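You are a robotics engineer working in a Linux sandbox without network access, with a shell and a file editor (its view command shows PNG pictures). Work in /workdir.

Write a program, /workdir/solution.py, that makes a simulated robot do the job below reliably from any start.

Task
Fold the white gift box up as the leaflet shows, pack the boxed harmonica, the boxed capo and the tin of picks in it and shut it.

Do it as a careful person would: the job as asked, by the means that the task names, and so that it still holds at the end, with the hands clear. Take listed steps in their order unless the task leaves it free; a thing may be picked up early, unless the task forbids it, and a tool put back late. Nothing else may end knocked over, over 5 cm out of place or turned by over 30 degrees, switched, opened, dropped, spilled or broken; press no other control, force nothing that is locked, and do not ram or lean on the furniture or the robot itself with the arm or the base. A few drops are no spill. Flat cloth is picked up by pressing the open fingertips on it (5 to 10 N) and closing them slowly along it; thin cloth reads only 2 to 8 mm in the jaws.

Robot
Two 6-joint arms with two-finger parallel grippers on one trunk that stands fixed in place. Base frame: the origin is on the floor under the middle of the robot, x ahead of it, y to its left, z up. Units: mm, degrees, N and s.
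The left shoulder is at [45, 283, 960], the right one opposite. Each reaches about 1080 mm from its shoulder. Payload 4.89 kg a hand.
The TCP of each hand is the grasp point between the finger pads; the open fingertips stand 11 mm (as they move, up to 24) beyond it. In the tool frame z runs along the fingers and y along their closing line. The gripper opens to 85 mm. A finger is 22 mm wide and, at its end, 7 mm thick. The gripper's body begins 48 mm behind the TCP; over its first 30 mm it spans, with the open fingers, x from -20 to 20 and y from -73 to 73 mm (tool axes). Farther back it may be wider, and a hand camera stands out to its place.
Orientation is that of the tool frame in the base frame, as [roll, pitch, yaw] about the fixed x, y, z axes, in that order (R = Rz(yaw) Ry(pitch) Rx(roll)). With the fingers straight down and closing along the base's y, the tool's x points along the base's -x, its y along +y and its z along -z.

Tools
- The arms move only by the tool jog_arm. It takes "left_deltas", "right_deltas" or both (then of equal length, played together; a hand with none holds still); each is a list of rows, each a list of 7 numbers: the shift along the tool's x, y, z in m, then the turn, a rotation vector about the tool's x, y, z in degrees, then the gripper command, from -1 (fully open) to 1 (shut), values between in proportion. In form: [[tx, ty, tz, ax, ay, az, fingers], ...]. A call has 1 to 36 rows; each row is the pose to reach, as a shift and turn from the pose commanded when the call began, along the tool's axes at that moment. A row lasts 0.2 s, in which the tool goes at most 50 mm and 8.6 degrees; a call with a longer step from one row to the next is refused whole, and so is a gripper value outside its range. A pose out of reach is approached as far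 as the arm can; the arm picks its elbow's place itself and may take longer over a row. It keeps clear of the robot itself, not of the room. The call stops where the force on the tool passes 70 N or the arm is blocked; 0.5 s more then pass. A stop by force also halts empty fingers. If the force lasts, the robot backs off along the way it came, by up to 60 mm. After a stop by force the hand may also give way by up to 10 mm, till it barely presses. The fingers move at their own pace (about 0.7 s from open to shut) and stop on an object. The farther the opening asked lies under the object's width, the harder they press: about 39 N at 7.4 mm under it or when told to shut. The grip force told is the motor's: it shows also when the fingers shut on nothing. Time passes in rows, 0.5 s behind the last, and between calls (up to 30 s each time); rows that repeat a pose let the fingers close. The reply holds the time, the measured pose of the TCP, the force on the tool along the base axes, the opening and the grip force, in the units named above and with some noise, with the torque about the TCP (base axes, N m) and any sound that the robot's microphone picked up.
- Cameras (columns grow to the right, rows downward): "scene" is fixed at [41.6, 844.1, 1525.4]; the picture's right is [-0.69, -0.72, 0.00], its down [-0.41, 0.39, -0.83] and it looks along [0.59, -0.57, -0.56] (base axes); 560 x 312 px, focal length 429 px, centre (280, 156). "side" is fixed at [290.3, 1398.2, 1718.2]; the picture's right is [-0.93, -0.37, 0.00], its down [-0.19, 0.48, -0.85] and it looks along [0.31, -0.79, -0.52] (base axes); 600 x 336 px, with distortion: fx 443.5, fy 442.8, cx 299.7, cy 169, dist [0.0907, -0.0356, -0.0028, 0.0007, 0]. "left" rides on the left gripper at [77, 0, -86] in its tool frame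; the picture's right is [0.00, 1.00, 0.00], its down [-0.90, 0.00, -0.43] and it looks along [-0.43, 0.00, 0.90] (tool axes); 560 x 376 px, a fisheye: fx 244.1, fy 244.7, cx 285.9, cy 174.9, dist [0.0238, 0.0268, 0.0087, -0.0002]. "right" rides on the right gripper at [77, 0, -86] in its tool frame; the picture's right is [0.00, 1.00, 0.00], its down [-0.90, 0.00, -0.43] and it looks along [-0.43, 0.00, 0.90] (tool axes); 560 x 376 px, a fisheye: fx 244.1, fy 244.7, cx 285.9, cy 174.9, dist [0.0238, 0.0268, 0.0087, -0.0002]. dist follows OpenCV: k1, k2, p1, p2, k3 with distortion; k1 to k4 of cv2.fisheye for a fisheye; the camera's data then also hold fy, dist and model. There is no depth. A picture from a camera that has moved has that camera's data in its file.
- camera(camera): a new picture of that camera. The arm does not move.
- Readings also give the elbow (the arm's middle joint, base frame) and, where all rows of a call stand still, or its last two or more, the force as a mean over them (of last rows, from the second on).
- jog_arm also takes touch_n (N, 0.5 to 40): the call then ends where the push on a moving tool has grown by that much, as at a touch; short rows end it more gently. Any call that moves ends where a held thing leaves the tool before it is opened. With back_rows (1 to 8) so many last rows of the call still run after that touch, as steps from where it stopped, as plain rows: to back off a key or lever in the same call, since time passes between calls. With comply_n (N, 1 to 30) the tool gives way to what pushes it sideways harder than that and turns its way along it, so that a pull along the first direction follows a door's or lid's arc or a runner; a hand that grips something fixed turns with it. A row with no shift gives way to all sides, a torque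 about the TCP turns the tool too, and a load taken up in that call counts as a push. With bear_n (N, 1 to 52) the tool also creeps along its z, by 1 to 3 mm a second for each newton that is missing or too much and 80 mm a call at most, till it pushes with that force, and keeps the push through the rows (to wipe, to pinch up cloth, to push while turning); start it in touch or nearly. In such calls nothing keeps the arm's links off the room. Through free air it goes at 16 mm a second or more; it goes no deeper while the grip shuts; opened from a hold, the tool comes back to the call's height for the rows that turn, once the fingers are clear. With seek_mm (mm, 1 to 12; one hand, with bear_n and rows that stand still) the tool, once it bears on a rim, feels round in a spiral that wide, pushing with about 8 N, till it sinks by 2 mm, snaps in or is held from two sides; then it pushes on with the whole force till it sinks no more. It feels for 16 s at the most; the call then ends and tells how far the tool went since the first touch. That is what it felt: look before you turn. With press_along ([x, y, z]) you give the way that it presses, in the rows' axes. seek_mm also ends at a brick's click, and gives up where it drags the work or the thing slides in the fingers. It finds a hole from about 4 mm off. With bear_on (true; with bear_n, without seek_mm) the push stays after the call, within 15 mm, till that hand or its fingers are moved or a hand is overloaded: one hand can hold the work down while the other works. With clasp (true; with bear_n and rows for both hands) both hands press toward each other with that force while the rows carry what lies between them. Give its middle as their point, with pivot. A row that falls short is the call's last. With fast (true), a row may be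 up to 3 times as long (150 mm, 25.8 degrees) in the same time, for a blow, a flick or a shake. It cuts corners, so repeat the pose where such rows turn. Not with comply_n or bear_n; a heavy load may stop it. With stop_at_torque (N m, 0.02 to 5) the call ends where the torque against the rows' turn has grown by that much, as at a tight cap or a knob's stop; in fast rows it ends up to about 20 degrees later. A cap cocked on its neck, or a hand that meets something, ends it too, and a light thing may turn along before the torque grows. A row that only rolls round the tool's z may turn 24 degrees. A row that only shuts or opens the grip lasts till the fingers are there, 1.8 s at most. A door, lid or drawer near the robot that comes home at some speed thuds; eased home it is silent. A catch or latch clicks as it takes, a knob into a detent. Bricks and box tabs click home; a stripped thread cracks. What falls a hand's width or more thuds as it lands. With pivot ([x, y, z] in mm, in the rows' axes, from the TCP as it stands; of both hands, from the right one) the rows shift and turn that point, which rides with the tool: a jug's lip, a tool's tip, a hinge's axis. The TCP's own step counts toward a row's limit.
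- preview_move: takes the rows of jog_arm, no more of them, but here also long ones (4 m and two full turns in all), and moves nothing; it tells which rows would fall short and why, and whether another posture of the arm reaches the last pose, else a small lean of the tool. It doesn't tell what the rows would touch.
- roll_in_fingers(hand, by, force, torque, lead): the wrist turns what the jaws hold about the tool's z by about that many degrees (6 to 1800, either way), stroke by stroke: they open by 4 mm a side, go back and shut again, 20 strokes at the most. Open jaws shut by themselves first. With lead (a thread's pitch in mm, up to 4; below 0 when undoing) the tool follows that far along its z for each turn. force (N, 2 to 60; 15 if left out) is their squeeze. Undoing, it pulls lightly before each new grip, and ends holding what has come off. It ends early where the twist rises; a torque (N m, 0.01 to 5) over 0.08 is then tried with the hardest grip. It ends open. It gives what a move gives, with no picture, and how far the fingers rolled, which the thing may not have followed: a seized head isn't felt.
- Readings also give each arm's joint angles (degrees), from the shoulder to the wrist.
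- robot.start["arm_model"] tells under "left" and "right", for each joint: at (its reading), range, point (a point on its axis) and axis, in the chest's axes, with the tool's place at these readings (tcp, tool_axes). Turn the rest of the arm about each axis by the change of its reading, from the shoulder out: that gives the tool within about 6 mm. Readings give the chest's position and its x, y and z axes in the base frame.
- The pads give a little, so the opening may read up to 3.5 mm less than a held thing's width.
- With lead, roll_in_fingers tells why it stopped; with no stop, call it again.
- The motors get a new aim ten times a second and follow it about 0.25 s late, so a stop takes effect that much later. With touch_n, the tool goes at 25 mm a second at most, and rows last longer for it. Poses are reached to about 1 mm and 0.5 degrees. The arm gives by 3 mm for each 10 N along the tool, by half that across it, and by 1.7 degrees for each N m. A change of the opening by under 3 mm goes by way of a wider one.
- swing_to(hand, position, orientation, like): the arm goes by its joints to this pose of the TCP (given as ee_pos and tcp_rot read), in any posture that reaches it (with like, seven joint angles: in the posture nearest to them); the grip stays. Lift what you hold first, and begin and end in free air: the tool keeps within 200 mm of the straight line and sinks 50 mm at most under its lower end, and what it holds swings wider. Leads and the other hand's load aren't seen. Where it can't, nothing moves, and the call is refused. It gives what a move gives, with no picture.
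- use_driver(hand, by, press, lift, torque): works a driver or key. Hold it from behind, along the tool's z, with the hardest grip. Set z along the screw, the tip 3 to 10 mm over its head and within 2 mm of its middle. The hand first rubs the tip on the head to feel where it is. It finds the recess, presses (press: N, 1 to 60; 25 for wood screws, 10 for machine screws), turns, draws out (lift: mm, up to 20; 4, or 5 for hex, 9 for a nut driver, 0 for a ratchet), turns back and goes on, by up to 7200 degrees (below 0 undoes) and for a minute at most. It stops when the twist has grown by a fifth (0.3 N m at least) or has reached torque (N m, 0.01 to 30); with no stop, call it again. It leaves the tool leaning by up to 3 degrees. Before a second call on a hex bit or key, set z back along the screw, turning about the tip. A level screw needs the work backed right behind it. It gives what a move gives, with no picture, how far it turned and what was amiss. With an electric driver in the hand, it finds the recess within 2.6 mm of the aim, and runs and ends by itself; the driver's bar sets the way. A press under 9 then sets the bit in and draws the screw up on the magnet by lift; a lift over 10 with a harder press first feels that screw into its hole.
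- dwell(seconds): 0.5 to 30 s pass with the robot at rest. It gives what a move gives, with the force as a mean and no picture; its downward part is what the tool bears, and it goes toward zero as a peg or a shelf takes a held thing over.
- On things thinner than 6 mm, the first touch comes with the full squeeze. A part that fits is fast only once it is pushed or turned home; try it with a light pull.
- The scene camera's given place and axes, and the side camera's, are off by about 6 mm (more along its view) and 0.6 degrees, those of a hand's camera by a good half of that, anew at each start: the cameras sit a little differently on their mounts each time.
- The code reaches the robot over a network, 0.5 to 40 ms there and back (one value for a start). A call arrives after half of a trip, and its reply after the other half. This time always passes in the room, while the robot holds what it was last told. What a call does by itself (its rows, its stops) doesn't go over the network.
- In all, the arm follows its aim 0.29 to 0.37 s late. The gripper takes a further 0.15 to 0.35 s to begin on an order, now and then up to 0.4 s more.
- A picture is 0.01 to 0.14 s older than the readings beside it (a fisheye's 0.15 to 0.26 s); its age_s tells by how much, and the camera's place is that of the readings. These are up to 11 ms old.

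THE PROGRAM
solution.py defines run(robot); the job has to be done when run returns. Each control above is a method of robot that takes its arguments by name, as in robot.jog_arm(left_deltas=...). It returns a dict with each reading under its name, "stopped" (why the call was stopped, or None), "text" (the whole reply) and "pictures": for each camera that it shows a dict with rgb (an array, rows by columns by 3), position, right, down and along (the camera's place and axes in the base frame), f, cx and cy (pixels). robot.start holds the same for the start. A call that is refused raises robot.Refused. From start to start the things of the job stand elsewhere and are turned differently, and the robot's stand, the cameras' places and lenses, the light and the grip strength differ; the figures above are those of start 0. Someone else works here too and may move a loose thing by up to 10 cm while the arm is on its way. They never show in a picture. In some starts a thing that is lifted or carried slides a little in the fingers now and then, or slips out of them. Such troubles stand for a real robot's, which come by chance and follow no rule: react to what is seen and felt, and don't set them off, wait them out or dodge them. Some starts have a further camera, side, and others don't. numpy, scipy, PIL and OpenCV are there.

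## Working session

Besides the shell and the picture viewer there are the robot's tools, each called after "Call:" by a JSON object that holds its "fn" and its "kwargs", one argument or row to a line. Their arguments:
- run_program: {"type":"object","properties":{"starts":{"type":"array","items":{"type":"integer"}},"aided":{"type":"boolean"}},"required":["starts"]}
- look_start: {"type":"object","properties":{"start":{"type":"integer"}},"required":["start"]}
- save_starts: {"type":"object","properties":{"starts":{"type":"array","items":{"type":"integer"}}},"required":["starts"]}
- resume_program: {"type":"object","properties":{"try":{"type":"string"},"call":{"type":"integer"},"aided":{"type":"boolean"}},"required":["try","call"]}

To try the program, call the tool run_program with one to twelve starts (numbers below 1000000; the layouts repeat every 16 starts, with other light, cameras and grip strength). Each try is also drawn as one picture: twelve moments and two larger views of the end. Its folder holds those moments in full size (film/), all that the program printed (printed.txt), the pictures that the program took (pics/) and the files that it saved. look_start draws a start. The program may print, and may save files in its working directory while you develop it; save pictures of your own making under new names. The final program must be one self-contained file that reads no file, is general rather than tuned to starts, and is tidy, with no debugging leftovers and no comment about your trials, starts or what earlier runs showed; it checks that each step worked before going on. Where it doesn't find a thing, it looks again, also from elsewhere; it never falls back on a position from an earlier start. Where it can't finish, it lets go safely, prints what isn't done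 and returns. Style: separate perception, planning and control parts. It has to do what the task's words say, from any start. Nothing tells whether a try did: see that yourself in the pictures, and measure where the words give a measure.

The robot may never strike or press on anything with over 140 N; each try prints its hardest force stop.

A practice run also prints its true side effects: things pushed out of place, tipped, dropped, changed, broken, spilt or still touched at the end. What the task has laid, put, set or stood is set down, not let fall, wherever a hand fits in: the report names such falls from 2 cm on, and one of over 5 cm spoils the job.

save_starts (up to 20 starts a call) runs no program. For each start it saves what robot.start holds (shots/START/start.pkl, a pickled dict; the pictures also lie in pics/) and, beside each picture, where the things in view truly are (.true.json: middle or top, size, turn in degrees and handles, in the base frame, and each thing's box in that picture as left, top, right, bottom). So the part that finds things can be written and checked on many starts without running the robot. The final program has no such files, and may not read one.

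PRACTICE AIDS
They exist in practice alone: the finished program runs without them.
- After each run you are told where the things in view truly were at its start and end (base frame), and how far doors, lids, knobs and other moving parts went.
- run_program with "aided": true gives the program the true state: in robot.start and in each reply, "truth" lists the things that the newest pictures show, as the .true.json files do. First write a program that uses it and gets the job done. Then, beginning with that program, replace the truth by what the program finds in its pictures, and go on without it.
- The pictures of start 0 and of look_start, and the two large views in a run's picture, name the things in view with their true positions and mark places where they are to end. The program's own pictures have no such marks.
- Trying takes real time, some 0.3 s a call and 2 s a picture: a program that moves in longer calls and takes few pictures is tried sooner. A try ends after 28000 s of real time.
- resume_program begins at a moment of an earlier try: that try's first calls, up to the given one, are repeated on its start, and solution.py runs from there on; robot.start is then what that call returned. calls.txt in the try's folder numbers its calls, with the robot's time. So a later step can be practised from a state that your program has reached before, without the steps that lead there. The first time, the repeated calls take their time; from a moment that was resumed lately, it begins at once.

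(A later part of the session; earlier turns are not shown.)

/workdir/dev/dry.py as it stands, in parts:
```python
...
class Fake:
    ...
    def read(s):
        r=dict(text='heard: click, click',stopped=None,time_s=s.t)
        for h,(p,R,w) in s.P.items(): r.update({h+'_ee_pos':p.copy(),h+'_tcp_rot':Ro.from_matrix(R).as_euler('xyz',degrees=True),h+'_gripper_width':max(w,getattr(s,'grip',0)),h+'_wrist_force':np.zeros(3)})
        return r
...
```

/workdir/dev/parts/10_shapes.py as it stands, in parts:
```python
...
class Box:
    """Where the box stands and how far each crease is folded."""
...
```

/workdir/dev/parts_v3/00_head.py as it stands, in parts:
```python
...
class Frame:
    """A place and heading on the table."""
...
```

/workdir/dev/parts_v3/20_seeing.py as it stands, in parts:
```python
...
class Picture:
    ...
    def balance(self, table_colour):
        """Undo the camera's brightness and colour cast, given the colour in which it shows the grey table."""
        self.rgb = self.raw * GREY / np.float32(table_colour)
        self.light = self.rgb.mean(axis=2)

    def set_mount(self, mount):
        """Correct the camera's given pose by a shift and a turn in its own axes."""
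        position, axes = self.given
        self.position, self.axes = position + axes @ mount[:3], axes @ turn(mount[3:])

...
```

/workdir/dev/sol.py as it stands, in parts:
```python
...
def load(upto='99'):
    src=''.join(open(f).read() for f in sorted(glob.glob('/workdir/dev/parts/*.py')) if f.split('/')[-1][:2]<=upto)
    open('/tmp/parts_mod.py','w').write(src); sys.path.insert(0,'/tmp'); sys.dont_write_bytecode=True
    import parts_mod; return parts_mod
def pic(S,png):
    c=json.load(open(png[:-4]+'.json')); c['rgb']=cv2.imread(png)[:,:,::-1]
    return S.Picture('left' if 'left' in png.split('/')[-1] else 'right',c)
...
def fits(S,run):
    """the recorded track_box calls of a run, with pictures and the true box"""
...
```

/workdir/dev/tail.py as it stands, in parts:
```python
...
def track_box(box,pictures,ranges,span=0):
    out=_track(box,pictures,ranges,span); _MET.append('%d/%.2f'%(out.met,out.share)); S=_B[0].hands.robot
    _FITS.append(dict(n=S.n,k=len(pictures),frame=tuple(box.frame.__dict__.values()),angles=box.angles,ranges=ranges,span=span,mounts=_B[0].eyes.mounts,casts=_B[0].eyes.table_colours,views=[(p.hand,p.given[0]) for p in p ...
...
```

```bash
cd /workdir && dev/l 080_start66 | sed -n '/^== 3/,$p' | head -120
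```

```text
== 3 the front ears
 #84 261.7 r [ 130.9 -108.3 59.1] F[-0.1 -0.6 0.1] w0
 #85 264.3 r [ 128.6 -107.8 11.6] F[-0.3 -0.1 -0.4] w0
 #86 268.1 r [ 58.2 -55.5 6.1] F[-0.6 -0. -0. ] w0
 #87 270.0 r [ 57.8 -112.1 8. ] F[ 0.3 0.3 -0.2] w0
 #88 274.0 r [ 1. -78.8 159.9] F[-0.1 -0.2 0.1] w85
LOOK #89 (724.9 -79.1 -0.2) err(-0.1 -1.1 -0.2) 337/0.91 fbe=-17/-21 ffe=85/85 fs=88/85 nbe=-17/-13 nfe=-15/-13 ns=91/88
 #90 278.1 r [-132.5 -109.1 59.8] F[ 0.2 -0.2 0.6] w0
 #91 280.7 r [-132. -110.3 10.9] F[ 0.9 0.1 -0.7] w0
 #92 284.5 r [-57.8 -55.9 6.3] F[ 0.6 -0.2 0.4] w0
 #93 286.3 r [ -57.9 -110. 7.3] F[-0.6 -0.3 -0.4] w0
 #94 290.3 r [ 0.9 -80.9 160.6] F[-0. -0.1 0. ] w85
LOOK #95 (724.9 -78.9 -0.3) err(-0.1 -0.9 -0.3) 343/0.87 fbe=-17/-21 ffe=85/85 fs=87/85 nbe=-17/-13 nfe=85/84 ns=88/84
== 4 the front wall
 #96 293.0 r [ 0.5 -210.2 12. ] F[-0.8 -0.3 -0.1] w0
 #97 294.7 r [ 0.7 -210.4 -0.5] F[-0. 0.5 0.9] w0 TOUCH
 #98 296.1 r [ 0.4 -207.3 -0.4] F[ -0.7 -15.1 0.9] w0
 #99 297.5 r [ 0.3 -207. 2.5] F[ 2.8 -13.9 0. ] w0
 #100 298.9 r [ 0.2 -206.5 6.4] F[ 3.6 -11.7 0. ] w0
 #101 300.3 r [ -0.1 -206. 11.3] F[ 2.4 -12.3 0.8] w0
 #102 301.7 r [ -0. -204.6 16.4] F[ 2.2 -11.9 1.4] w0
 #103 303.1 r [ 0. -202.7 22.2] F[ 2.2 -12.5 2.4] w0
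 #104 304.5 r [ -0.3 -200.1 27.7] F[ 3.2 -12. 3.3] w0
 #105 305.9 r [ -0.2 -196.3 32.7] F[ -0.2 -12.1 5.1] w0
 #106 307.3 r [ -0.1 -190.3 39.3] F[-1.8 -9.8 6. ] w0
 #107 308.4 r [ 1.2 -216.2 7.5] F[-0.1 0.1 -0.1] w0
 #108 311.6 r [ -0.3 -209.7 4.1] F[-0.4 -0.6 -0.1] w0
 #109 313.8 r [ -1.1 -126. 68.5] F[ 0.7 -0.3 -0.3] w0
 #110 315.2 r [ 0.3 -146. 69.2] F[-0.1 -0.2 -0. ] w44
 #111 317.4 r [ -0.6 -74.4 61.9] F[ 0. 0. -0.2] w44
 #112 319.2 r [ -0.8 -68.2 33.6] F[ 0.2 0.1 -0.1] w44
 #113 320.8 r [ -0.1 -68. 29.2] F[-0. 0. -0.2] w37
 #114 322.4 r [ 1.6 -71.5 24.8] F[-0.1 -0.2 0.2] w30
 #115 324.0 r [ -0.1 -74.4 18.4] F[0.2 0.1 0.2] w23
 #116 325.6 r [ -1. -77.8 15.8] F[ 0.1 -0.3 -0.1] w16
 #117 327.6 r [ -0.2 -83.1 14.2] F[ 0.1 0.2 -0. ] w9
 #118 329.2 r [ 0.5 -82.2 12.3] F[ 0.2 -0.1 0.2] w3
 #119 330.9 r [ 0.2 -81.4 11.9] F[0. 0.3 0. ] w14
 #120 333.1 r [ 0. -83.7 27.2] F[ 0.2 -0.1 -0.7] w14
 #121 334.1 r [ 0.4 -85. 17.9] F[-0.3 0.1 -1.1] w14
 #122 335.1 r [ -0.3 -82.6 17.2] F[-0.1 -0.9 0.2] w8
 #123 336.5 r [ -0.2 -82.9 13. ] F[ 0.1 -0.1 -0.1] w8
 #124 337.9 r [ 0.5 -83.2 10.6] F[2. 0.2 5. ] w8
 #125 339.3 r [ 1.2 -83.1 10.3] F[ 2.7 -2.4 10.8] w8
 #126 340.7 r [ 1.3 -83. 10.1] F[ 1.5 -0.5 19.2] w8
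 #127 342.1 r [ 1.3 -83.1 10. ] F[ 1. -1.4 27.6] w8
 #128 343.5 r [ 1.3 -83.1 9.9] F[ 0.4 -1.4 36.3] w8
 #129 345.3 r [ 1.6 -82.5 10. ] F[ 0.6 -1.4 37.4] w5
 #130 346.8 r [ 1.6 -82.5 10. ] F[ 1. 0.1 44.5] w5
 #131 348.2 r [ 1.5 -82.5 9.9] F[ 2. -3.2 53.1] w5
 #132 349.4 r [ 1.7 -80.4 11. ] F[ 0.5 -0.8 0.1] w3 the held thing left the tool
 #133 350.1 r [ -0. -82.8 14.2] F[ 0.3 -0.7 0.1] w3
 #134 351.6 r [ -0.7 -82.8 14.6] F[-0. 0.1 0. ] w14
 #135 352.6 r [ -0.5 -83.2 16.6] F[-0.5 -0.1 0.3] w14
 #136 353.8 r [ -0.7 -83.3 17. ] F[-0.1 0.1 -0.2] w6
 #137 355.2 r [ -0.7 -83.7 12.5] F[-0.1 -0.1 0. ] w6
 #138 356.6 r [ -0.2 -83.8 10.5] F[0.5 0.2 2.6] w5
 #139 358.0 r [ -0.1 -83.8 10.3] F[ 0.9 -2.7 10.7] w5
 #140 359.4 r [ -0.2 -83.7 10.1] F[ 0.1 -3.8 19.1] w5
 #141 360.8 r [ -0.1 -83.7 10. ] F[-0.5 -4.3 27.9] w6
 #142 362.2 r [ -0.2 -83.6 9.9] F[-0.8 -4.4 34.4] w6
 #143 364.0 r [ 0.3 -82.9 9.7] F[-0.4 -3.6 34.2] w3
 #144 365.4 r [ 0.3 -82.9 9.7] F[-0.4 -2.3 42.4] w3
 #145 366.9 r [ 0.7 -82.8 9.6] F[-3.7 -2.5 50.4] w2
 #146 367.9 r [ -0.5 -83.7 13. ] F[ 1.6 1.9 -3.9] w3
 #147 370.3 r [ -0.3 -84. 12.8] F[-0.2 0.5 -0. ] w14
 #148 371.3 r [ -0.1 -83.2 17.5] F[ 0.2 0.2 -0.8] w14
 #149 372.9 r [ -0.5 -83.5 17.2] F[-0.1 -0.2 0. ] w10
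 #150 374.3 r [ -0.1 -83. 13.5] F[ 0.1 -0.1 -0.1] w10
 #151 375.8 r [ -0.9 -82.8 11.1] F[1. 0. 2.6] w10
 #152 377.2 r [ -0.6 -82.9 10.3] F[ 3.7 0.1 10.6] w10
 #153 378.6 r [ -0.6 -82.8 10.1] F[ 2.3 -0.5 18.3] w10
 #154 380.0 r [ -0.6 -82.9 10. ] F[-1. -0.4 24.9] w10
 #155 381.4 r [ -0.6 -82.7 9.9] F[-2.6 -3.3 33.2] w10
 #156 383.2 r [ -0.2 -82.7 9.8] F[-0.5 -0.8 33.1] w7
 #157 384.6 r [ -0.2 -82.6 9.9] F[ 1.1 -2. 41.3] w7
 #158 386.0 r [ -0.2 -82.6 9.8] F[ 0.6 -2.2 49.6] w7
 #159 387.2 r [ 0.3 -82.1 13.7] F[-1.2 0.2 0.1] w4 the held thing left the tool
 #160 388.0 r [ -0.4 -83.2 14.2] F[-0.6 -0.6 0. ] w4
 #161 389.4 r [ -0.2 -83.5 13.9] F[-0. -0.1 -0.1] w14
 #162 391.0 r [ -0.2 -83. 14.2] F[-0. -0.1 0.1] w31
 #163 392.0 r [ -1.3 -80.7 91.7] F[-0.1 -0.1 -1.1] w31
 #164 395.6 r [ 1.4 -83.7 158.9] F[-0.3 -0.2 -0.1] w85
LOOK #165 (725.5 -78.7 -0.5) err(0.5 -1.7 -0.5) 327/0.78 fbe=-17/-21 ffe=86/85 fs=87/85 iw=49/33 nbe=-17/-13 nfe=86/84 ns=88/85 wt=59/4
 #166 397.2 l [-1.9 29.4 29.4] F[ 0.2 -0.5 0.5] w0
 #167 399.6 r [ 1.5 -157.9 160.8] F[-0.2 -0.3 0.2] w85
 #168 401.8 l [ 0.4 30.8 26.3] F[-0.1 0.3 1.1] w0
 #169 403.8 l [ 1.3 31.5 8.9] F[-0.3 0.6 1.3] w0 TOUCH
 #170 407.8 l [ 1.9 31.4 8.1] F[-10.9 2.5 39.4] w0
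 #171 410.6 r [ 0.6 -213.1 11. ] F[-0.4 -0.3 -0.5] w0
 #172 412.2 r [ 0.5 -209.6 -0.6] F[-0.8 0.2 0.6] w0 TOUCH
 #173 413.6 r [ -0. -201.9 -0.4] F[0. 0.1 0.1] w0
 #174 415.1 r [ -0.1 -197.4 -0. ] F[ 0.5 -1.8 0.6] w0
 #175 416.5 r [ 0.1 -193.1 0.9] F[ 0.4 -2. 1.3] w0
 #176 417.9 r [ -0. -189.8 1.9] F[-1.9 -3.9 3.6] w0
 #177 419.3 r [ -0.1 -186.8 4. ] F[-2.6 -8.3 9.1] w0
 #178 420.7 r [ 0. -184.4 5.8] F[-1. -6.7 7.9] w0
 #179 422.1 r [ -0.1 -182.3 7.7] F[ 0.4 -4.2 4.7] w0
 #180 423.5 r [ 0.1 -178.4 10. ] F[-0.5 -2.3 1.4] w0
 #181 424.9 r [ 0. -174.9 16. ] F[-0.3 -1.2 0.4] w0
 #182 425.7 r [ -0.2 -188.2 36. ] F[ 0.7 0.2 -0.4] w0
 #183 427.7 r [ -0.2 -81.9 163.5] F[-0. 0.5 0.4] w85
LOOK #184 (726.2 -79.2 -0.7) err(0.2 -1.2 0.3) 326/0.78 fbe=-17/-21 ffe=86/85 fs=87/85 iw=49/33 nbe=-17/-13 nfe=86/84 ns=88/85 wt=59/6
 #185 429.2 l [ 0.6 30.9 30.1] F[-0.4 0.3 0.2] w0
 #186 431.7 r [ -1.5 -157.2 160. ] F[-0. -0.3 -0.1] w85
 #187 433.7 l [ 0.5 27.7 30.3] F[-0.6 0.3 -0.6] w0
 #188 435.8 l [ 1.2 31.9 9. ] F[-0.4 0.5 -0.1] w0 TOUCH
 #189 439.8 l [ 1.6 32.2 8.3] F[-10.7 2.1 39.6] w0
 #190 442.7 r [ -0.4 -208.3 10.8] F[ 0.4 -0.1 -0.1] w0
 #191 444.3 r [ 1.4 -213.3 -0.4] F[-0.7 -0.3 0.8] w0 TOUCH
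 #192 445.7 r [ -1.1 -202.9 -0.5] F[0. 0.2 0. ] w0
 #193 447.1 r [ -0.5 -196.3 -0.4] F[ 0.4 -0.4 -0. ] w0
 #194 448.6 r [ 0.8 -191.1 0.8] F[-0.5 -2.3 1.6] w0
 #195 450.0 r [ 0.7 -188. 3.1] F[ 1.1 -5.9 6. ] w0
 #196 451.4 r [ 1. -186.1 4.4] F[-1.1 -8.6 9.7] w0
 #197 452.8 r [ 1.2 -183.6 6. ] F[ 0.3 -6.1 7.2] w0
 #198 454.2 r [ 0.8 -180.3 8.3] F[ 0.5 -4. 4.6] w0
 #199 455.6 r [ -0.1 -177.2 11.6] F[ 1.4 -1.4 0.5] w0
 #200 456.4 r [ 0.5 -188.8 31.8] F[ 0.1 -0.5 -0.4] w0
 #201 458.4 r [ 0.9 -84.4 159.3] F[-0.2 0.4 0.2] w85
```

```bash
cd /workdir && dev/l 080_start72 | sed -n '/^== 4/,/^== 5/p' | head -60; echo; dev/l 080_start63 | sed -n '/^== 4/,/^== 5/p' | head -110
```

```text
== 4 the front wall
 #96 298.7 r [ -1.8 -211.1 12.3] F[ 0.6 -0.9 -0.5] w0
 #97 300.4 r [ -0.4 -210.8 -0.4] F[ 0.6 -0.7 1.7] w0 TOUCH
 #98 301.8 r [ -0.9 -207.2 0.3] F[ -1.7 -15.7 0.1] w0
 #99 303.1 r [ -0.8 -207.1 3.7] F[ 0.9 -11.5 -0. ] w0
 #100 304.6 r [ -0.8 -206.7 7.3] F[ -1. -13. 0.5] w0
 #101 306.0 r [ -0.8 -206.1 11.9] F[ -1.2 -12.9 1.1] w0
 #102 307.4 r [ -0.8 -204.5 17.7] F[ -1. -12.7 1.8] w0
 #103 308.8 r [ -1. -202.3 23.2] F[ -0.3 -12.3 2.5] w0
 #104 310.2 r [ -0.9 -199.6 28.3] F[ -0.2 -12.1 3.3] w0
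 #105 311.6 r [ -0.9 -194.9 35. ] F[ 1. -11. 4.8] w0
 #106 313.0 r [ -0.9 -189.5 40.7] F[-0.6 -9.8 6.4] w0
 #107 314.0 r [ -0.7 -215.1 10.5] F[-0.1 -0.5 -0.8] w0
 #108 317.2 r [ -1.4 -211.9 1. ] F[-0.9 -0.3 0.3] w0
 #109 319.4 r [ -1.1 -125.5 71.2] F[-1. -1.6 1.4] w0
 #110 320.8 r [ -0.2 -147.4 69.1] F[-0.5 -2.4 1.5] w44
 #111 323.0 r [ -0.1 -75. 63.2] F[-0.6 -0.2 2.7] w44
 #112 324.8 r [ -0.2 -66.8 35. ] F[0.2 0.1 3. ] w44
 #113 327.0 r [ -0.5 -67.7 31.2] F[-0.5 1.1 3.3] w39
 #114 328.0 r [ -0.7 -69.7 28.5] F[ 0.3 -2.6 2.4] w34 the held thing left the tool
 #115 328.8 r [ -0.4 -69.8 27.7] F[-3.8 -1.4 8.6] w33
 #116 330.8 r [ 0.5 -72.4 22.2] F[-2.7 1.5 7.2] w28
 #117 332.4 r [ 0.8 -74.6 19.6] F[-1.4 1.2 4. ] w23
 #118 334.4 r [ 0.7 -77.2 17.5] F[-1.6 1.6 3.6] w18
 #119 336.0 r [ 0.6 -79.6 15.8] F[1.7 2.4 0.4] w14
 #120 337.2 r [ 0.7 -81.8 14.2] F[-1.9 -1.7 1. ] w10 the held thing left the tool
 #121 338.8 r [ 0.7 -81.9 14.1] F[ 0.3 -0.6 4.9] w9
 #122 340.6 r [ -0.1 -80.9 12.1] F[0.4 1.6 2. ] w15
 #123 342.8 r [ -1.2 -80.7 26.5] F[-0.6 2.9 1.3] w15
 #124 343.8 r [ -0.7 -81.3 18.5] F[0.8 2.4 2.4] w15
 #125 345.2 r [ -0.7 -81.4 17.2] F[-0.1 2. 0.8] w11
 #126 346.6 r [ -0. -81.7 16.1] F[-1.8 1. 4.3] w10
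 #127 348.0 r [ -0.3 -81.8 15.1] F[-1.8 0.9 11.9] w10
 #128 349.4 r [ -0.3 -82. 13.9] F[-1.4 0.7 18. ] w10
 #129 350.8 r [ -0.4 -81.9 12.3] F[-0.6 1.5 22.4] w10 heard: click, click
 #130 351.6 r [ -0.4 -81.8 13.3] F[0.3 2.3 0.2] w10
 #131 353.2 r [ -0.7 -81.9 14.8] F[-0.2 0.4 -1. ] w30
 #132 354.2 r [ -1.4 -82.1 89.7] F[-0.3 0.4 0. ] w30
 #133 357.9 r [ -0.9 -79.9 161. ] F[-0.3 0. 0.1] w85
LOOK #134 (723.7 -76.1 0.3) err(0.7 -0.1 0.3) 260/0.76 fbe=-17/-13 ffe=90/90 fs=88/89 fw=90/90 iw=100/100 nbe=-17/-27 nfe=90/90 ns=91/89 wt=78/79
== 5 the back ears

== 4 the front wall
 #76 268.9 r [ 0.6 -213.3 11.3] F[ 0. -1. 0.5] w0
 #77 270.5 r [ 0.8 -210.5 -0.6] F[ 0.1 -0.2 1.1] w0 TOUCH
 #78 271.9 r [ 0.3 -207.2 -0.4] F[ 1. -14.6 0.9] w0
 #79 273.3 r [ 0. -207. 2.5] F[ 2.5 -13. 0.4] w0
 #80 274.7 r [ -0.2 -206.7 6.5] F[ 2.7 -12.4 0.6] w0
 #81 276.1 r [ -0.3 -205.8 12.3] F[ 1.8 -13.7 1.3] w0
 #82 277.6 r [ -0.3 -204.2 18.3] F[ 2.3 -12.7 2.3] w0
 #83 279.0 r [ -0.3 -202.4 23.1] F[ 1.9 -12.2 2.8] w0
 #84 280.4 r [ -0.5 -198.6 29.3] F[ 0.9 -12.6 3.9] w0
 #85 281.8 r [ -0.3 -194.9 34.8] F[ 0.4 -11.1 5.2] w0
 #86 283.2 r [ -0.3 -189. 40.9] F[ -0.8 -10. 6.6] w0
 #87 284.2 r [ -1. -214.3 10.1] F[ 0.7 0.4 -0.1] w0
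 #88 287.4 r [ -0.8 -212.4 2.3] F[ 0.7 -0.8 0.2] w0
 #89 289.6 r [ -1. -124.8 72.8] F[ 2.4 -2.5 -0.1] w0
 #90 291.0 r [ -0.5 -146.9 69. ] F[-0.7 -2.3 0.8] w44
 #91 293.2 r [ -0.9 -75. 62.5] F[-0.4 -0.8 1.9] w44
 #92 295.6 r [ -0.7 -69. 48.3] F[ -6.1 -10.3 31.3] w50
 #93 298.4 r [ -0.9 -70. 53.7] F[ 0.4 -0.8 2.4] w55
 #94 299.4 r [ -2.3 -68.6 90.8] F[ 0.4 -1.4 -0.1] w55
 #95 302.9 r [ -1. -80.1 161.5] F[ 0.1 -0. -0.2] w85
LOOK #96 (671.7 -101.3 -0.3) err(0.7 -0.3 -0.3) 223/0.57 fbe=-17/-12 ffe=85/85 fs=86/83 fw=91/50 iw=49/43 nbe=-17/-15 nfe=86/85 ns=88/85 wt=59/10
 #97 304.4 l [-1. 29.3 29. ] F[-1. 0.9 -0.7] w0
 #98 306.9 r [ 0.4 -161.4 159.4] F[-0.1 -0.2 0. ] w85
 #99 309.1 l [ 2. 29.6 29. ] F[-0.3 -0.1 0.2] w0
 #100 311.2 l [-0.6 31. 8.7] F[0.9 0. 0.5] w0 TOUCH
 #101 315.2 l [-0.2 30.9 8. ] F[-10.6 2.8 39.8] w0
 #102 319.0 r [ 0.2 -90.3 66.6] F[ 1.1 -1.3 3. ] w45
 #103 321.6 r [ 0.5 -67.4 49.3] F[-0.3 -1.1 4. ] w46
 #104 323.6 r [ 0.4 -66.7 37.2] F[-0.3 2.3 8.4] w48
 #105 325.2 r [ 0.5 -64.9 38.5] F[ 1.5 -0.2 4. ] w44 the held thing left the tool
 #106 326.1 r [ 0.7 -66.3 36.8] F[-0.3 1.6 5.7] w45
 #107 332.1 r [ 0.8 -65.9 32.7] F[1. 8.3 6.8] w42
 #108 338.1 r [ 1. -65.7 29.8] F[ 0.9 12.4 7.9] w41
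 #109 344.1 r [ 1.1 -66.2 29.8] F[ 1.5 12.2 11.1] w41
 #110 345.3 r [ 1.1 -66.2 29.8] F[ 1.7 12.2 11.2] w41
 #111 346.5 r [ 1.2 -66.2 29.9] F[ 1.9 11.8 11.2] w41
 #112 347.7 r [ 1.2 -66.2 29.8] F[ 1.9 11.6 10.7] w41
 #113 348.9 r [ 1.2 -66.2 29.8] F[ 1.9 11.7 10.8] w41
 #114 350.1 r [ 1.2 -66.3 29.8] F[ 2. 11.6 10.6] w41
 #115 351.3 r [ 1.2 -66.3 29.8] F[ 2.1 12. 10.7] w41
 #116 352.6 r [ 1.2 -66.4 29.8] F[ 1.6 11.7 11.1] w41
 #117 353.8 r [ 1.2 -66.4 29.7] F[ 2. 11.3 10.7] w41
 #118 355.0 r [ 1.3 -66.4 29.7] F[ 2. 11.4 11.1] w41
 #119 356.2 r [ 1.3 -66.5 29.7] F[ 2. 11.4 10.9] w41
 #120 357.4 r [ 1.3 -66.5 29.7] F[ 1.9 11.3 11. ] w41
 #121 358.6 r [ 1.3 -66.5 29.6] F[ 2.4 11.2 10.7] w41
 #122 359.8 r [ 1.3 -66.5 29.6] F[ 2. 11.1 10.5] w41
 #123 361.0 r [ 1.4 -66.3 29.6] F[ 1.2 11.5 10.2] w40
 #124 367.0 r [ 1.5 -66. 29.7] F[ 1.6 13.3 11.2] w38
 #125 373.0 r [ 1.6 -65.5 29.1] F[-1.1 17.7 13.2] w37
 #126 375.9 r [ 2. -64.4 31. ] F[-0.8 0.6 4.2] w45
 #127 377.7 r [ 0.7 -65.2 87.9] F[-0.1 0.2 0.6] w42
 #128 381.1 r [ 2.4 -80.4 160.2] F[ 0. -0.5 -0. ] w85
LOOK #129 (673.0 -104.8 -0.9) err(0.0 -0.8 0.1) 209/0.68 fbe=-17/-12 ffe=85/85 fs=86/87 fw=44/50 iw=48/63 nbe=-17/-15 nfe=86/86 ns=88/88 wt=59/10
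 #130 382.7 l [ 1.6 29.1 31.8] F[ 0.3 0.1 -0.2] w0
 #131 385.4 r [ -2.5 -160.8 162.1] F[-0.1 0. 0.3] w85
 #132 387.4 l [-0.2 31.8 27.1] F[-1. 0.8 0.4] w0
 #133 389.4 l [-0.6 30.2 8.6] F[ 0.3 -0.7 0.4] w0 TOUCH
 #134 393.4 l [-0.3 30.2 7.9] F[-8.8 3.3 39.8] w0
 #135 398.1 r [ 0.3 -127.5 64.3] F[0.2 0.1 0.5] w45
 #136 401.1 r [ 1.4 -66.7 49.2] F[-0.3 -1. 0.8] w45
 #137 403.1 r [ 0.2 -66.9 35.4] F[0.2 0.2 1.8] w45
 #138 404.5 r [ 0.9 -67.6 32.8] F[-0.9 -1.7 3.1] w38
 #139 406.1 r [ 0.7 -70.9 25.3] F[ 0.4 -0.6 2.8] w32
 #140 407.7 r [ 0.6 -73.5 21.5] F[0.5 2.3 2.1] w27
 #141 409.3 r [ 0.7 -75.7 19.2] F[-0.9 2.3 3.7] w22
 #142 410.9 r [ 0.5 -78.2 17.7] F[0.4 1.7 1.6] w17
 #143 413.1 r [ 0.7 -81.1 16.2] F[1.7 2. 0.3] w11
 #144 414.9 r [ 0.6 -82. 15.4] F[0.5 3. 4.7] w9
 #145 416.8 r [ 0.5 -82.6 13.8] F[0.3 2.9 2.8] w15
 #146 419.0 r [ 0.7 -82.3 27.7] F[-0.4 2.8 2. ] w15
 #147 420.0 r [ 0.5 -82.6 19.2] F[-0.1 2.3 2.5] w15
 #148 421.4 r [ 0.5 -82.3 18.6] F[-0. 4.4 2. ] w10
 #149 422.8 r [ 0.9 -82.5 16.7] F[-0.4 3.1 4.4] w9
 #150 424.2 r [ 0.4 -82.4 15.2] F[-0.3 2.7 11. ] w9
 #151 425.6 r [ 0.5 -82.6 13.9] F[-0.1 2.7 18.6] w10
 #152 427.0 r [ 0.2 -82.5 12.4] F[ 0.4 3.3 23.2] w10 heard: click, click
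 #153 427.8 r [ 0.2 -82.6 13.2] F[0.4 3.5 0.1] w10
 #154 429.7 r [ 0.1 -82.5 13.5] F[ 0.1 -0.2 1. ] w30
 #155 430.7 r [ -0.4 -82.7 89.8] F[-0. 0.3 -0.5] w30
 #156 434.3 r [ 0.4 -80.2 160.6] F[ 0.1 -0.2 0.2] w85
LOOK #157 (674.7 -104.1 -1.1) err(0.7 -0.1 -0.1) 243/0.75 fbe=-17/-12 ffe=90/90 fs=88/89 fw=90/90 iw=100/100 nbe=-17/-15 nfe=90/90 ns=89/89 wt=78/79
== 5 the back ears
```

```bash
cd /workdir; for d in runs/0{48,52,54,70,77,80}_start*; do [ -f $d/log.txt ] || continue; n=$(sed -n '/^== 4/,/^== 5/p' $d/log.txt | grep -c ^LOOK); if [ $n -gt 1 ]; then echo "$d $n"; sed -n '/^== 4/,/^== 5/p' $d/log.txt | grep ^LOOK | grep -oE "(fw|iw|wt)=[-0-9?/]+" | tr '\n' ' '; echo; fi; done; ls -d runs/0{48,52,54,70,77,80}_start* | wc -l; cat dev/kin.py | head -60
```

```text
runs/048_start10 7
fw=49/50 iw=48/53 wt=58/54 fw=52/22 iw=49/5 wt=59/95 fw=52/22 iw=49/5 wt=59/95 fw=25/22 iw=48/5 wt=58/95 fw=24/23 iw=48/5 wt=58/95 fw=24/23 iw=47/5 wt=57/95 fw=25/23 iw=46/5 wt=56/95 
runs/080_start63 3
fw=91/50 iw=49/43 wt=59/10 fw=44/50 iw=48/63 wt=59/10 fw=90/90 iw=100/100 wt=78/79 
runs/080_start66 5
iw=49/33 wt=59/4 iw=49/33 wt=59/6 fw=21/0 iw=49/33 wt=59/6 fw=20/0 iw=49/33 wt=59/6 fw=20/1 iw=49/33 wt=59/6 
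63
import numpy as np
from scipy.spatial.distance import cdist
def seg(a,b,r,n=None):
    n=n or int(np.linalg.norm(np.subtract(b,a))/(r*.5))+2
    return np.c_[np.linspace(a,b,n),np.full(n,r)]
def hand_spheres(w=0):
    # tool frame, z measured from the TCP (closed tip at +24)
    L=11+13*np.sqrt(max(0,1-(w/85)**2)); S=[]
    for s in (-1,1):
        y=s*(w/2+3.3)
        for x in (-7.7,0,7.7):
            S.append(seg((x,y,L-3.3),(x,y,L-36),3.3,8))
            S.append(seg((x*.8,y+s*3,L-10),(x*.8,y+s*3,L-36),4.7,6))
        S.append(seg((0,s*(w/2+15),L-48),(0,s*(50+w/9),-66),14,5))
        S.append(seg((0,s*(50+w/9),-66),(0,s*25,-80),17,4))
    S.append(seg((0,0,-66),(0,0,-90),20,3))
    S.append(seg((0,0,-110),(0,0,-142),38,3))
    S.append(seg((-42,0,-92),(-42,0,-115),15,3))
    S.append(seg((82,0,-100),(45,0,-125),21,4))
    return np.vstack(S)
def arm(h,p,R):
    """TCP pose -> (spheres of links, reach margin, joints dict)"""
    s=1 if h=='left' else -1
    J1=np.array([60,420.*s,960]); z=R[:,2]; W=p-242*z
    d=(W-J1)[:2]; D=np.linalg.norm(d)
    q1=np.arctan2(d[1],d[0])+s*np.arcsin(134/D)
    f=np.array([np.cos(q1),np.sin(q1),0]); n=np.array([-f[1],f[0],0]); inb=-s*n
    a6=np.cross(z,n); a6/=np.linalg.norm(a6)
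    W2=W-100*a6; W1=W2-127*inb
    u=(W1-J1)@f; v=W1[2]-960; r=np.hypot(u,v); margin=817-r; rr=min(r,816.9)
    A=np.arctan2(v,u)+np.arccos((425**2+rr**2-392**2)/(2*425*rr))
    E=J1+425*(np.cos(A)*f+np.sin(A)*np.array([0,0,1]))
    S=[seg(J1+138*inb,E+138*inb,58),seg(E+150*inb,E-10*inb,60),seg(E+7*inb,W1,42),seg(W1-15*inb,W2,42),seg(W2-15*a6,W,42),seg(W-15*z,p-150*z,40)]
    q7=np.degrees(np.arctan2(R[:,1]@a6,-R[:,0]@a6))
    return np.vstack(S),margin,dict(q1=np.degrees(q1),q7=q7,q6=np.degrees(np.arccos(z@n)),E=E)
def body(h,p,R,w=0):
    H=hand_spheres(w); H=np.c_[H[:,:3]@R.T+p,H[:,3]]
    A,m,j=arm(h,p,R); return H,A,m,j
def gap(A,B): return (cdist(A[:,:3],B[:,:3])-A[:,3][:,None]-B[:,3][None]).min()
def check(pl,Rl,wl,pr,Rr,wr):
    Hl,Al,ml,jl=body('left',pl,Rl,wl); Hr,Ar,mr,jr=body('right',pr,Rr,wr)
    low=min((Al[:,2]-Al[:,3]).min(),(Ar[:,2]-Ar[:,3]).min())-740
    return dict(gap=gap(np.vstack([Hl,Al]),np.vstack([Hr,Ar])),ml=ml,mr=mr,low=low,q7l=jl['q7'],q7r=jr['q7'],q6l=jl['q6'],q6r=jr['q6'])
```

```bash
cd /workdir && python3 -c "
from PIL import Image
n=['124_right','147_right','184_right','219_right']
W=Image.new('RGB',(400*4,300))
for i,x in enumerate(n): W.paste(Image.open(f'runs/079_start72/pics/{x}.png').crop((150,10,430,220)).resize((400,300)),(i*400,0))
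W.save('dev/retry72.png')
"; cat dev/x1.py | head -40
```

```text
_carry=carry; _DROPS={44:[(19,30)],36:[(25,-68)]}
def carry(bench,hand,grip,frame,path):
    d=_DROPS.get(int(grip.size[0]))
    if not d or frame is not bench.box.frame: return _carry(bench,hand,grip,frame,path)
    x,y=d.pop(0); z=path[0][0][2]
    _carry(bench,hand,grip,frame,[(vec(x,y,z),path[0][1])])
    H=bench.hands; H.stay(hand,2,opening=grip.size[0]+14); H.wait(1); S=H.robot; T={}
    for c in ('scene',hand): T.update(S._note(S.camera(camera=c)))
    _say('DROP',[(n[-9:],bench.box.frame.from_base(t['centre']).round(),t['yaw'],t['tilt']) for n,t in T.items() if any(i.name in n and i.size[0]==grip.size[0] for i in ITEMS) or n=='white gift box'],[(_ab(n[15:]),t['now']) for n,t in T.items() if n[15:] in('back wall','lid','lid flap')])
    return False
```

View /workdir/dev/retry72.png

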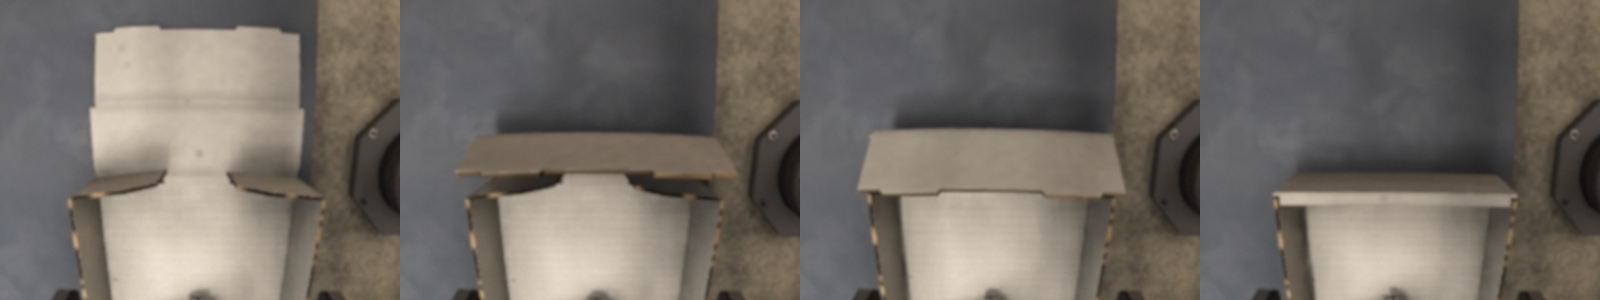

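```bash
cd /workdir && cat dev/tfit.py; cat dev/sol.py; cat dev/dry.py | head -50
```

```text
# replays the recorded looks of runs with the present perception
import sys; sys.path.insert(0,'/workdir/dev')
from sol import *; import time
S=load(); ab=lambda n:''.join(w[0] for w in n.split())
show=[a[1:] for a in sys.argv[1:] if a[0]=='@']; ims=[]
for run in [d.split('/')[-1] for a in sys.argv[1:] if a[0]!='@' for d in sorted(glob.glob('/workdir/runs/'+a+'*'))]:
  for f in fits(S,run):
    t=f['true']
    if t is None or not (f['box'].angles or f['ranges']) and not show: continue
    if show and str(f['n']) not in show: continue
    prior=S.Box(f['box'].frame,{**{k:(t.angles.get(k,v) if abs(t.angles.get(k,v)-v)>12 else v) for k,v in f['box'].angles.items()},**{k:0 for k in f['ranges']}})
    if f['ranges']: f['ranges']=dict([next(iter(f['ranges'].items()))]) if 'side' in next(iter(f['ranges'])) else f['ranges']
    prior=prior.with_angles({k:-17 for k,v in t.angles.items() if 'ear' in k and v<-5 and k not in f['ranges'] and prior.angles.get(k,0)>-5})
    if prior.angles.get('wall top',0)>70: prior=prior.with_angles({k:90 for k in ('near side','far side','near front ear','far front ear')})
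    P=[p for p in f['P'] if p.position[2]>900]; t0=time.time(); r=S.track_box(prior,P,f['ranges']); b=r.box
    wrong=S.track_box(S.Box(prior.frame.moved(25,18,6),prior.angles),P,f['ranges'])
    print(run[4:],f['n'],'err %.1f %.1f %.1f'%(b.frame.x-t.frame.x,b.frame.y-t.frame.y,b.frame.yaw-t.frame.yaw),'met',r.met,'%.2f'%r.share,'(wrong %d %.2f off %.0f)'%(wrong.met,wrong.share,np.linalg.norm(wrong.box.frame.origin-t.frame.origin)),
      *['%s%s=%.0f/%.0f'%('*'*(k in f['ranges']),ab(k),v,t.angles.get(k,np.nan)) for k,v in b.angles.items() if k in f['ranges'] or abs(v-t.angles.get(k,v))>4])
    if show: ims+=[draw(S,b,p,1.5) for p in P]
if ims: sheet(ims,2)
# loads the parts as a module
import glob,sys,types,pickle,json,numpy as np,cv2
def load(upto='99'):
    src=''.join(open(f).read() for f in sorted(glob.glob('/workdir/dev/parts/*.py')) if f.split('/')[-1][:2]<=upto)
    open('/tmp/parts_mod.py','w').write(src); sys.path.insert(0,'/tmp'); sys.dont_write_bytecode=True
    import parts_mod; return parts_mod
def pic(S,png):
    c=json.load(open(png[:-4]+'.json')); c['rgb']=cv2.imread(png)[:,:,::-1]
    return S.Picture('left' if 'left' in png.split('/')[-1] else 'right',c)
def draw(S,box,p,sc=2,names=None,reach=2):
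    e=S.Edges(box,p,names or S.PANELS).search(reach); im=cv2.resize(p.rgb[:,:,::-1].astype(np.uint8),None,fx=sc,fy=sc,interpolation=cv2.INTER_CUBIC)
    for q,f,o in zip(e.start,e.found,e.offset):
        cv2.circle(im,tuple(((q+.5)*sc-.5).round().astype(int).tolist()),1,(0,0,255) if not f else (0,200,0) if abs(o)<1 else (255,0,255),-1)
    return im
def sheet(ims,cols,name='a'):
    h=max(i.shape[0] for i in ims); w=max(i.shape[1] for i in ims)
    ims=[cv2.copyMakeBorder(i,0,h-i.shape[0],0,w-i.shape[1],0) for i in ims]
    while len(ims)%cols: ims.append(ims[0]*0)
    cv2.imwrite(f'/workdir/v/{name}.png',np.vstack([np.hstack(ims[i:i+cols]) for i in range(0,len(ims),cols)]))
def things(tr):
    tr=tr['things'] if isinstance(tr,dict) else tr
    return {t['name']:t for t in tr or []}
def fits(S,run):
    """the recorded track_box calls of a run, with pictures and the true box"""
    d=glob.glob('/workdir/runs/'+run)[0]; F=pickle.load(open(d+'/fits.pkl','rb')); out=[]
    J=[(f,json.load(open(f))['position']) for f in sorted(glob.glob(d+'/pics/*.json')) if ('left' in f[-12:] or 'right' in f[-12:]) and 'true' not in f]
    at=0; last=None; full={}
    for f in F:
        if f['n']!=last:
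            P=[]
            for h,pos in f['views']:
                i=next(i for i in range(at,len(J)) if h in J[i][0][-12:] and np.abs(np.subtract(J[i][1],pos)).max()<.01); at=i+1
                p=pic(S,J[i][0][:-5]+'.png'); p.set_mount(f['mounts'][h]); p.cast=f['casts'][h]; p.file=J[i][0].split('/')[-1][:-5]; P.append(p)
            last=f['n']; T=f['truth']
            full.update({n[15:].replace('left','near').replace('right','far').replace('lid wing','wing').replace('lid flap','flap'):t['now'] for n,t in T.items() if 'now' in t})
            b=T.get('white gift box'); tb=S.Box(S.Frame(*b['centre'][:2],740,b['yaw']),dict(full)) if b else None
            out.append(dict(n=f['n'],P=P,box=S.Box(S.Frame(*f['frame']),f['angles']),ranges=f['ranges'],true=tb,run=run))
    return out
# dry run: ideal robot, canned perception. prints per step the worst clearances
import sys; sys.path.insert(0,'/workdir/dev')
from sol import *; import kin, inspect
from scipy.spatial.transform import Rotation as Ro
from scipy.spatial import cKDTree
S=load()
x0=float(sys.argv[1]); y0=float(sys.argv[2]); steps=[int(a) for a in sys.argv[3:]] or range(2,len(S.STEPS))
REST={'near side':88,'far side':88,'near wing':98,'far wing':98,'flap':68,'front wall':90,'back wall':38,'lid':0}
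grid=S.level_grid(np.arange(-140,140,6.),np.arange(-210,350,6.),0).reshape(-1,3); num=S.BLANK.panel_at(grid); grid=grid[num>=0]; num=num[num>=0]
class Fake:
    class Refused(Exception): pass
    def __init__(s):
        s.P={'left':[np.array([x0,y0+204,944.]),S.lengthwise('left'),85],'right':[np.array([x0,y0-56,944.]),S.lengthwise('right'),85]}; s.t=0; s.start=s.read(); s.W={}; s.n=0; s.grip=0
    def read(s):
        r=dict(text='heard: click, click',stopped=None,time_s=s.t)
        for h,(p,R,w) in s.P.items(): r.update({h+'_ee_pos':p.copy(),h+'_tcp_rot':Ro.from_matrix(R).as_euler('xyz',degrees=True),h+'_gripper_width':max(w,getattr(s,'grip',0)),h+'_wrist_force':np.zeros(3)})
        return r
    def dwell(s,seconds): s.t+=seconds; return s.read()
    def jog_arm(s,**k):
        s.n+=1; P0={h:list(v) for h,v in s.P.items()}; n=len(k.get('left_deltas') or k['right_deltas']); assert n<=36
        who='/'.join(f.function for f in inspect.stack()[2:7] if f.function not in('move','move_together','go','stay','<module>'))
        tree=cKDTree(B.box.frame.to_base(B.box.place(num,grid)))
        for i in range(n):
            for h in S.HANDS:
                if h+'_deltas' in k:
                    r=k[h+'_deltas'][i]; p,R,_=P0[h]; q=[p+R@np.array(r[:3])*1000,R@S.turn(r[3:6]),(1-r[6])*42.5]
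                    assert np.linalg.norm(q[0]-s.P[h][0])<50 and np.linalg.norm(S.turn_between(s.P[h][1],q[1]))<8.6,(who,i); s.P[h]=q
            c=kin.check(*s.P['left'],*s.P['right']); v=dict(gap=c['gap'],reach=min(c['ml'],c['mr']),low=c['low'],q7=175-max(abs(c['q7l']),abs(c['q7r'])),q6=90-max(abs(c['q6l']-90),abs(c['q6r']-90)))
            for h in S.HANDS:
                if h+'_deltas' in k:
                    H,A,_,_=kin.body(h,*s.P[h]); H=H if 'travel' in who else H[H[:,3]>10]; A=np.vstack([H,A]); d,j=tree.query(A[:,:3]); m=(d-A[:,3]).argmin()
                    key='travel' if 'travel' in who else 'body'; v[key]=min(v.get(key,999),(d-A[:,3]).min()); pan=list(S.PANELS)[num[j[m]]]
            for a,b in v.items():
                if b<LIM[a] and b<s.W.get((a,who),(999,))[0]: s.W[a,who]=(round(b),s.n,pan if a in('body','travel') else '',*[B.box.frame.from_base(s.P[h][0]+24*s.P[h][1][:,2]).round().astype(int).tolist() for h in S.HANDS])
        s.t+=.2*n+.6; return s.read()
LIM=dict(gap=25,reach=5,low=25,q7=8,q6=15,body=4,travel=4)
R=Fake(); B=S.Bench(R); B.box=S.Box(S.Frame(x0,y0,740,0))
class F:
    def __matmul__(s,o): return 15
    def __getitem__(s,i): return 0 if inspect.stack()[1].function=='tuck_flap' else 40
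S.Bench.force=lambda s,h:F()
def glance(s,ranges=None,hands=0,**k):
    s.box=s.box.with_angles({n:(min(REST.get(n,84),hi) if n not in('lid','back wall') or hi<95 else 90) for n,(lo,hi) in (ranges or {}).items()}); return True
_td=S.Bench.touch_down; S.Bench.touch_down=lambda *a:0*_td(*a)
S.Bench.glance=glance; S.Eyes.take=lambda s,h:None
B.places={S.TIN:S.Sighting(S.Frame(x0+60,400,740,20),S.TIN.size),S.HARMONICA:S.Sighting(S.Frame(x0-30,380,740,130),S.HARMONICA.size),S.CAPO:S.Sighting(S.Frame(x0+30,-380,740,-50),S.CAPO.size)}
class T:
    def room_without(s,*a): return lambda p:np.full(len(p),50.)
    def forget(s,p): pass
B.table=T()
```

```bash
cd /workdir && cat > dev/tfront.py <<'E'
# can the front wall and the roll both be measured?
import sys; sys.path.insert(0,'/workdir/dev')
from sol import *; import time
S=load()
def looks(run):
    d=glob.glob('/workdir/runs/'+run)[0]; F=pickle.load(open(d+'/fits.pkl','rb')); seen=set()
    J=[(f,json.load(open(f))['position']) for f in sorted(glob.glob(d+'/pics/*_right.json'))]
    for f in F:
        if 'front wall' not in f['ranges'] or f['n'] in seen: continue
        seen.add(f['n']); pos=dict(f['views'])['right']
        js=[j for j,p in J if np.abs(np.subtract(p,pos)).max()<.01]
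        p=pic(S,js[0][:-5]+'.png'); p.set_mount(f['mounts']['right'])
        c=f['casts']['right']; p.balance(c if np.mean(c)>10 else np.median(p.raw[20:60,150:200].reshape(-1,3),axis=0))
        T={n[15:]:t['now'] for n,t in f['truth'].items() if 'now' in t}
        yield f,p,T
for run in sys.argv[1:]:
    for f,p,T in looks(run):
        out=[]
        for wt in (8,25):
            box=S.Box(S.Frame(*f['frame']),{**f['angles'],'wall top':wt}); t0=time.time()
            r=S.track_box(box,[p],{'front wall':(0,96),'inner wall':(0,100)}); a=r.box.angles
            out.append('fw %.0f roll %.0f (%d %.2f) %.1fs'%(a['front wall'],a['wall top']+a['inner wall'],r.met,r.share,time.time()-t0))
        print(run,f['n'],'TRUE',*[round(T.get(k,np.nan)) for k in ('front wall','wall top','inner wall')],'|',' | '.join(out))
E
python3 dev/tfront.py 080_start63 080_start66 080_start72 048_start10 077_start1004
```

```text
080_start63 96 TRUE 50 10 43 | fw 75 roll 4 (230 0.84) 1.4s | fw 48 roll 54 (270 0.84) 1.3s
080_start63 129 TRUE 50 10 63 | fw 51 roll 73 (220 0.79) 1.3s | fw 51 roll 73 (218 0.78) 1.4s
080_start63 157 TRUE 90 79 100 | fw 75 roll 8 (210 0.66) 1.4s | fw 85 roll 129 (222 0.76) 1.3s
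080_start66 165 TRUE 0 4 33 | fw 5 roll 30 (350 0.89) 1.4s | fw 4 roll 31 (347 0.88) 1.4s
080_start66 184 TRUE 0 6 33 | fw 3 roll 35 (347 0.87) 1.3s | fw 1 roll 36 (346 0.87) 1.3s
080_start66 202 TRUE 0 6 33 | fw 4 roll 34 (351 0.89) 1.4s | fw 4 roll 33 (344 0.87) 1.3s
080_start66 221 TRUE 0 6 33 | fw 5 roll 33 (347 0.88) 1.4s | fw 4 roll 33 (331 0.84) 1.4s
080_start66 239 TRUE 1 6 33 | fw 8 roll 31 (332 0.84) 1.4s | fw 8 roll 30 (332 0.84) 1.3s
080_start72 134 TRUE 90 79 100 | fw 76 roll 8 (228 0.68) 1.4s | fw 85 roll 129 (239 0.78) 1.4s
048_start10 111 TRUE 50 54 53 | fw 56 roll 102 (201 0.79) 1.3s | fw 54 roll 103 (201 0.79) 1.3s
048_start10 174 TRUE 22 95 5 | fw 71 roll 34 (82 0.31) 1.5s | fw 70 roll 31 (79 0.27) 1.5s
048_start10 176 TRUE 22 95 5 | fw 80 roll 14 (44 0.22) 1.4s | fw 69 roll 37 (48 0.20) 1.4s
048_start10 178 TRUE 22 95 5 | fw 65 roll 37 (82 0.29) 1.4s | fw 99 roll 65 (91 0.29) 1.4s
048_start10 204 TRUE 23 95 5 | fw 30 roll 100 (243 0.75) 1.4s | fw 28 roll 102 (243 0.75) 1.4s
048_start10 217 TRUE 23 95 5 | fw 29 roll 56 (254 0.69) 1.4s | fw 26 roll 58 (255 0.70) 1.3s
048_start10 230 TRUE 23 95 5 | fw 30 roll 55 (239 0.65) 1.4s | fw 27 roll 57 (242 0.66) 1.4sTraceback (most recent call last):
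  File "/workdir/dev/tfront.py", line 17, in <module>
    for f,p,T in looks(run):
                 ~~~~~^^^^^
  File "/workdir/dev/tfront.py", line 6, in looks
    d=glob.glob('/workdir/runs/'+run)[0]; F=pickle.load(open(d+'/fits.pkl','rb')); seen=set()
      ~~~~~~~~~~~~~~~~~~~~~~~~~~~~~~~^^^
IndexError: list index out of range
```

```bash
cd /workdir && python3 - <<'E'
import glob,re,numpy as np
out=[]
for f in sorted(glob.glob('runs/0[5-8]*_start*/log.txt')):
    t=open(f).read()
    if '== 4' not in t: continue
    L=t.split('== 4')[1].split('== 5')[0].splitlines()
    for i,l in enumerate(L):
        m=re.match(r'\s+#\d+ [\d.]+ r \[(.*?)\] F\[(.*?)\] w(\d+)',l)
        if m:
            p=np.array(m[1].split(),float); F=np.array(m[2].split(),float)
            if abs(p[1]+75)<4 and abs(p[2]-62)<5 and 40<int(m[3])<50:
                m0=re.match(r'\s+#\d+ [\d.]+ r \[(.*?)\] F\[(.*?)\] w(\d+)',L[i-1]); F0=np.array(m0[2].split(),float) if m0 else np.zeros(3)
                out.append((round(np.hypot(*F[1:]),1),round(np.hypot(*F0[1:]),1),f.split('/')[1])); break
out.sort(); print(len(out)); print(out[:10]); print([o[0] for o in out])
E
```

```text
50
[(np.float64(0.2), np.float64(0.2), '080_start66'), (np.float64(1.7), np.float64(2.8), '052_start19'), (np.float64(1.9), np.float64(2.2), '054_start35'), (np.float64(2.0), np.float64(2.5), '052_start25'), (np.float64(2.0), np.float64(2.5), '052_start31'), (np.float64(2.1), np.float64(2.3), '052_start17'), (np.float64(2.1), np.float64(2.4), '080_start63'), (np.float64(2.1), np.float64(2.5), '077_start1091'), (np.float64(2.1), np.float64(2.7), '070_start1004'), (np.float64(2.2), np.float64(2.3), '052_start26')]
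[np.float64(0.2), np.float64(1.7), np.float64(1.9), np.float64(2.0), np.float64(2.0), np.float64(2.1), np.float64(2.1), np.float64(2.1), np.float64(2.1), np.float64(2.2), np.float64(2.3), np.float64(2.3), np.float64(2.3), np.float64(2.4), np.float64(2.4), np.float64(2.4), np.float64(2.4), np.float64(2.4), np.float64(2.4), np.float64(2.4), np.float64(2.4), np.float64(2.4), np.float64(2.4), np.float64(2.4), np.float64(2.4), np.float64(2.5), np.float64(2.5), np.float64(2.5), np.float64(2.5), np.float64(2.5), np.float64(2.5), np.float64(2.5), np.float64(2.6), np.float64(2.6), np.float64(2.6), np.float64(2.6), np.float64(2.6), np.float64(2.6), np.float64(2.6), np.float64(2.6), np.float64(2.6), np.float64(2.6), np.float64(2.7), np.float64(2.7), np.float64(2.7), np.float64(2.7), np.float64(2.7), np.float64(2.8), np.float64(2.8), np.float64(2.9)]
```

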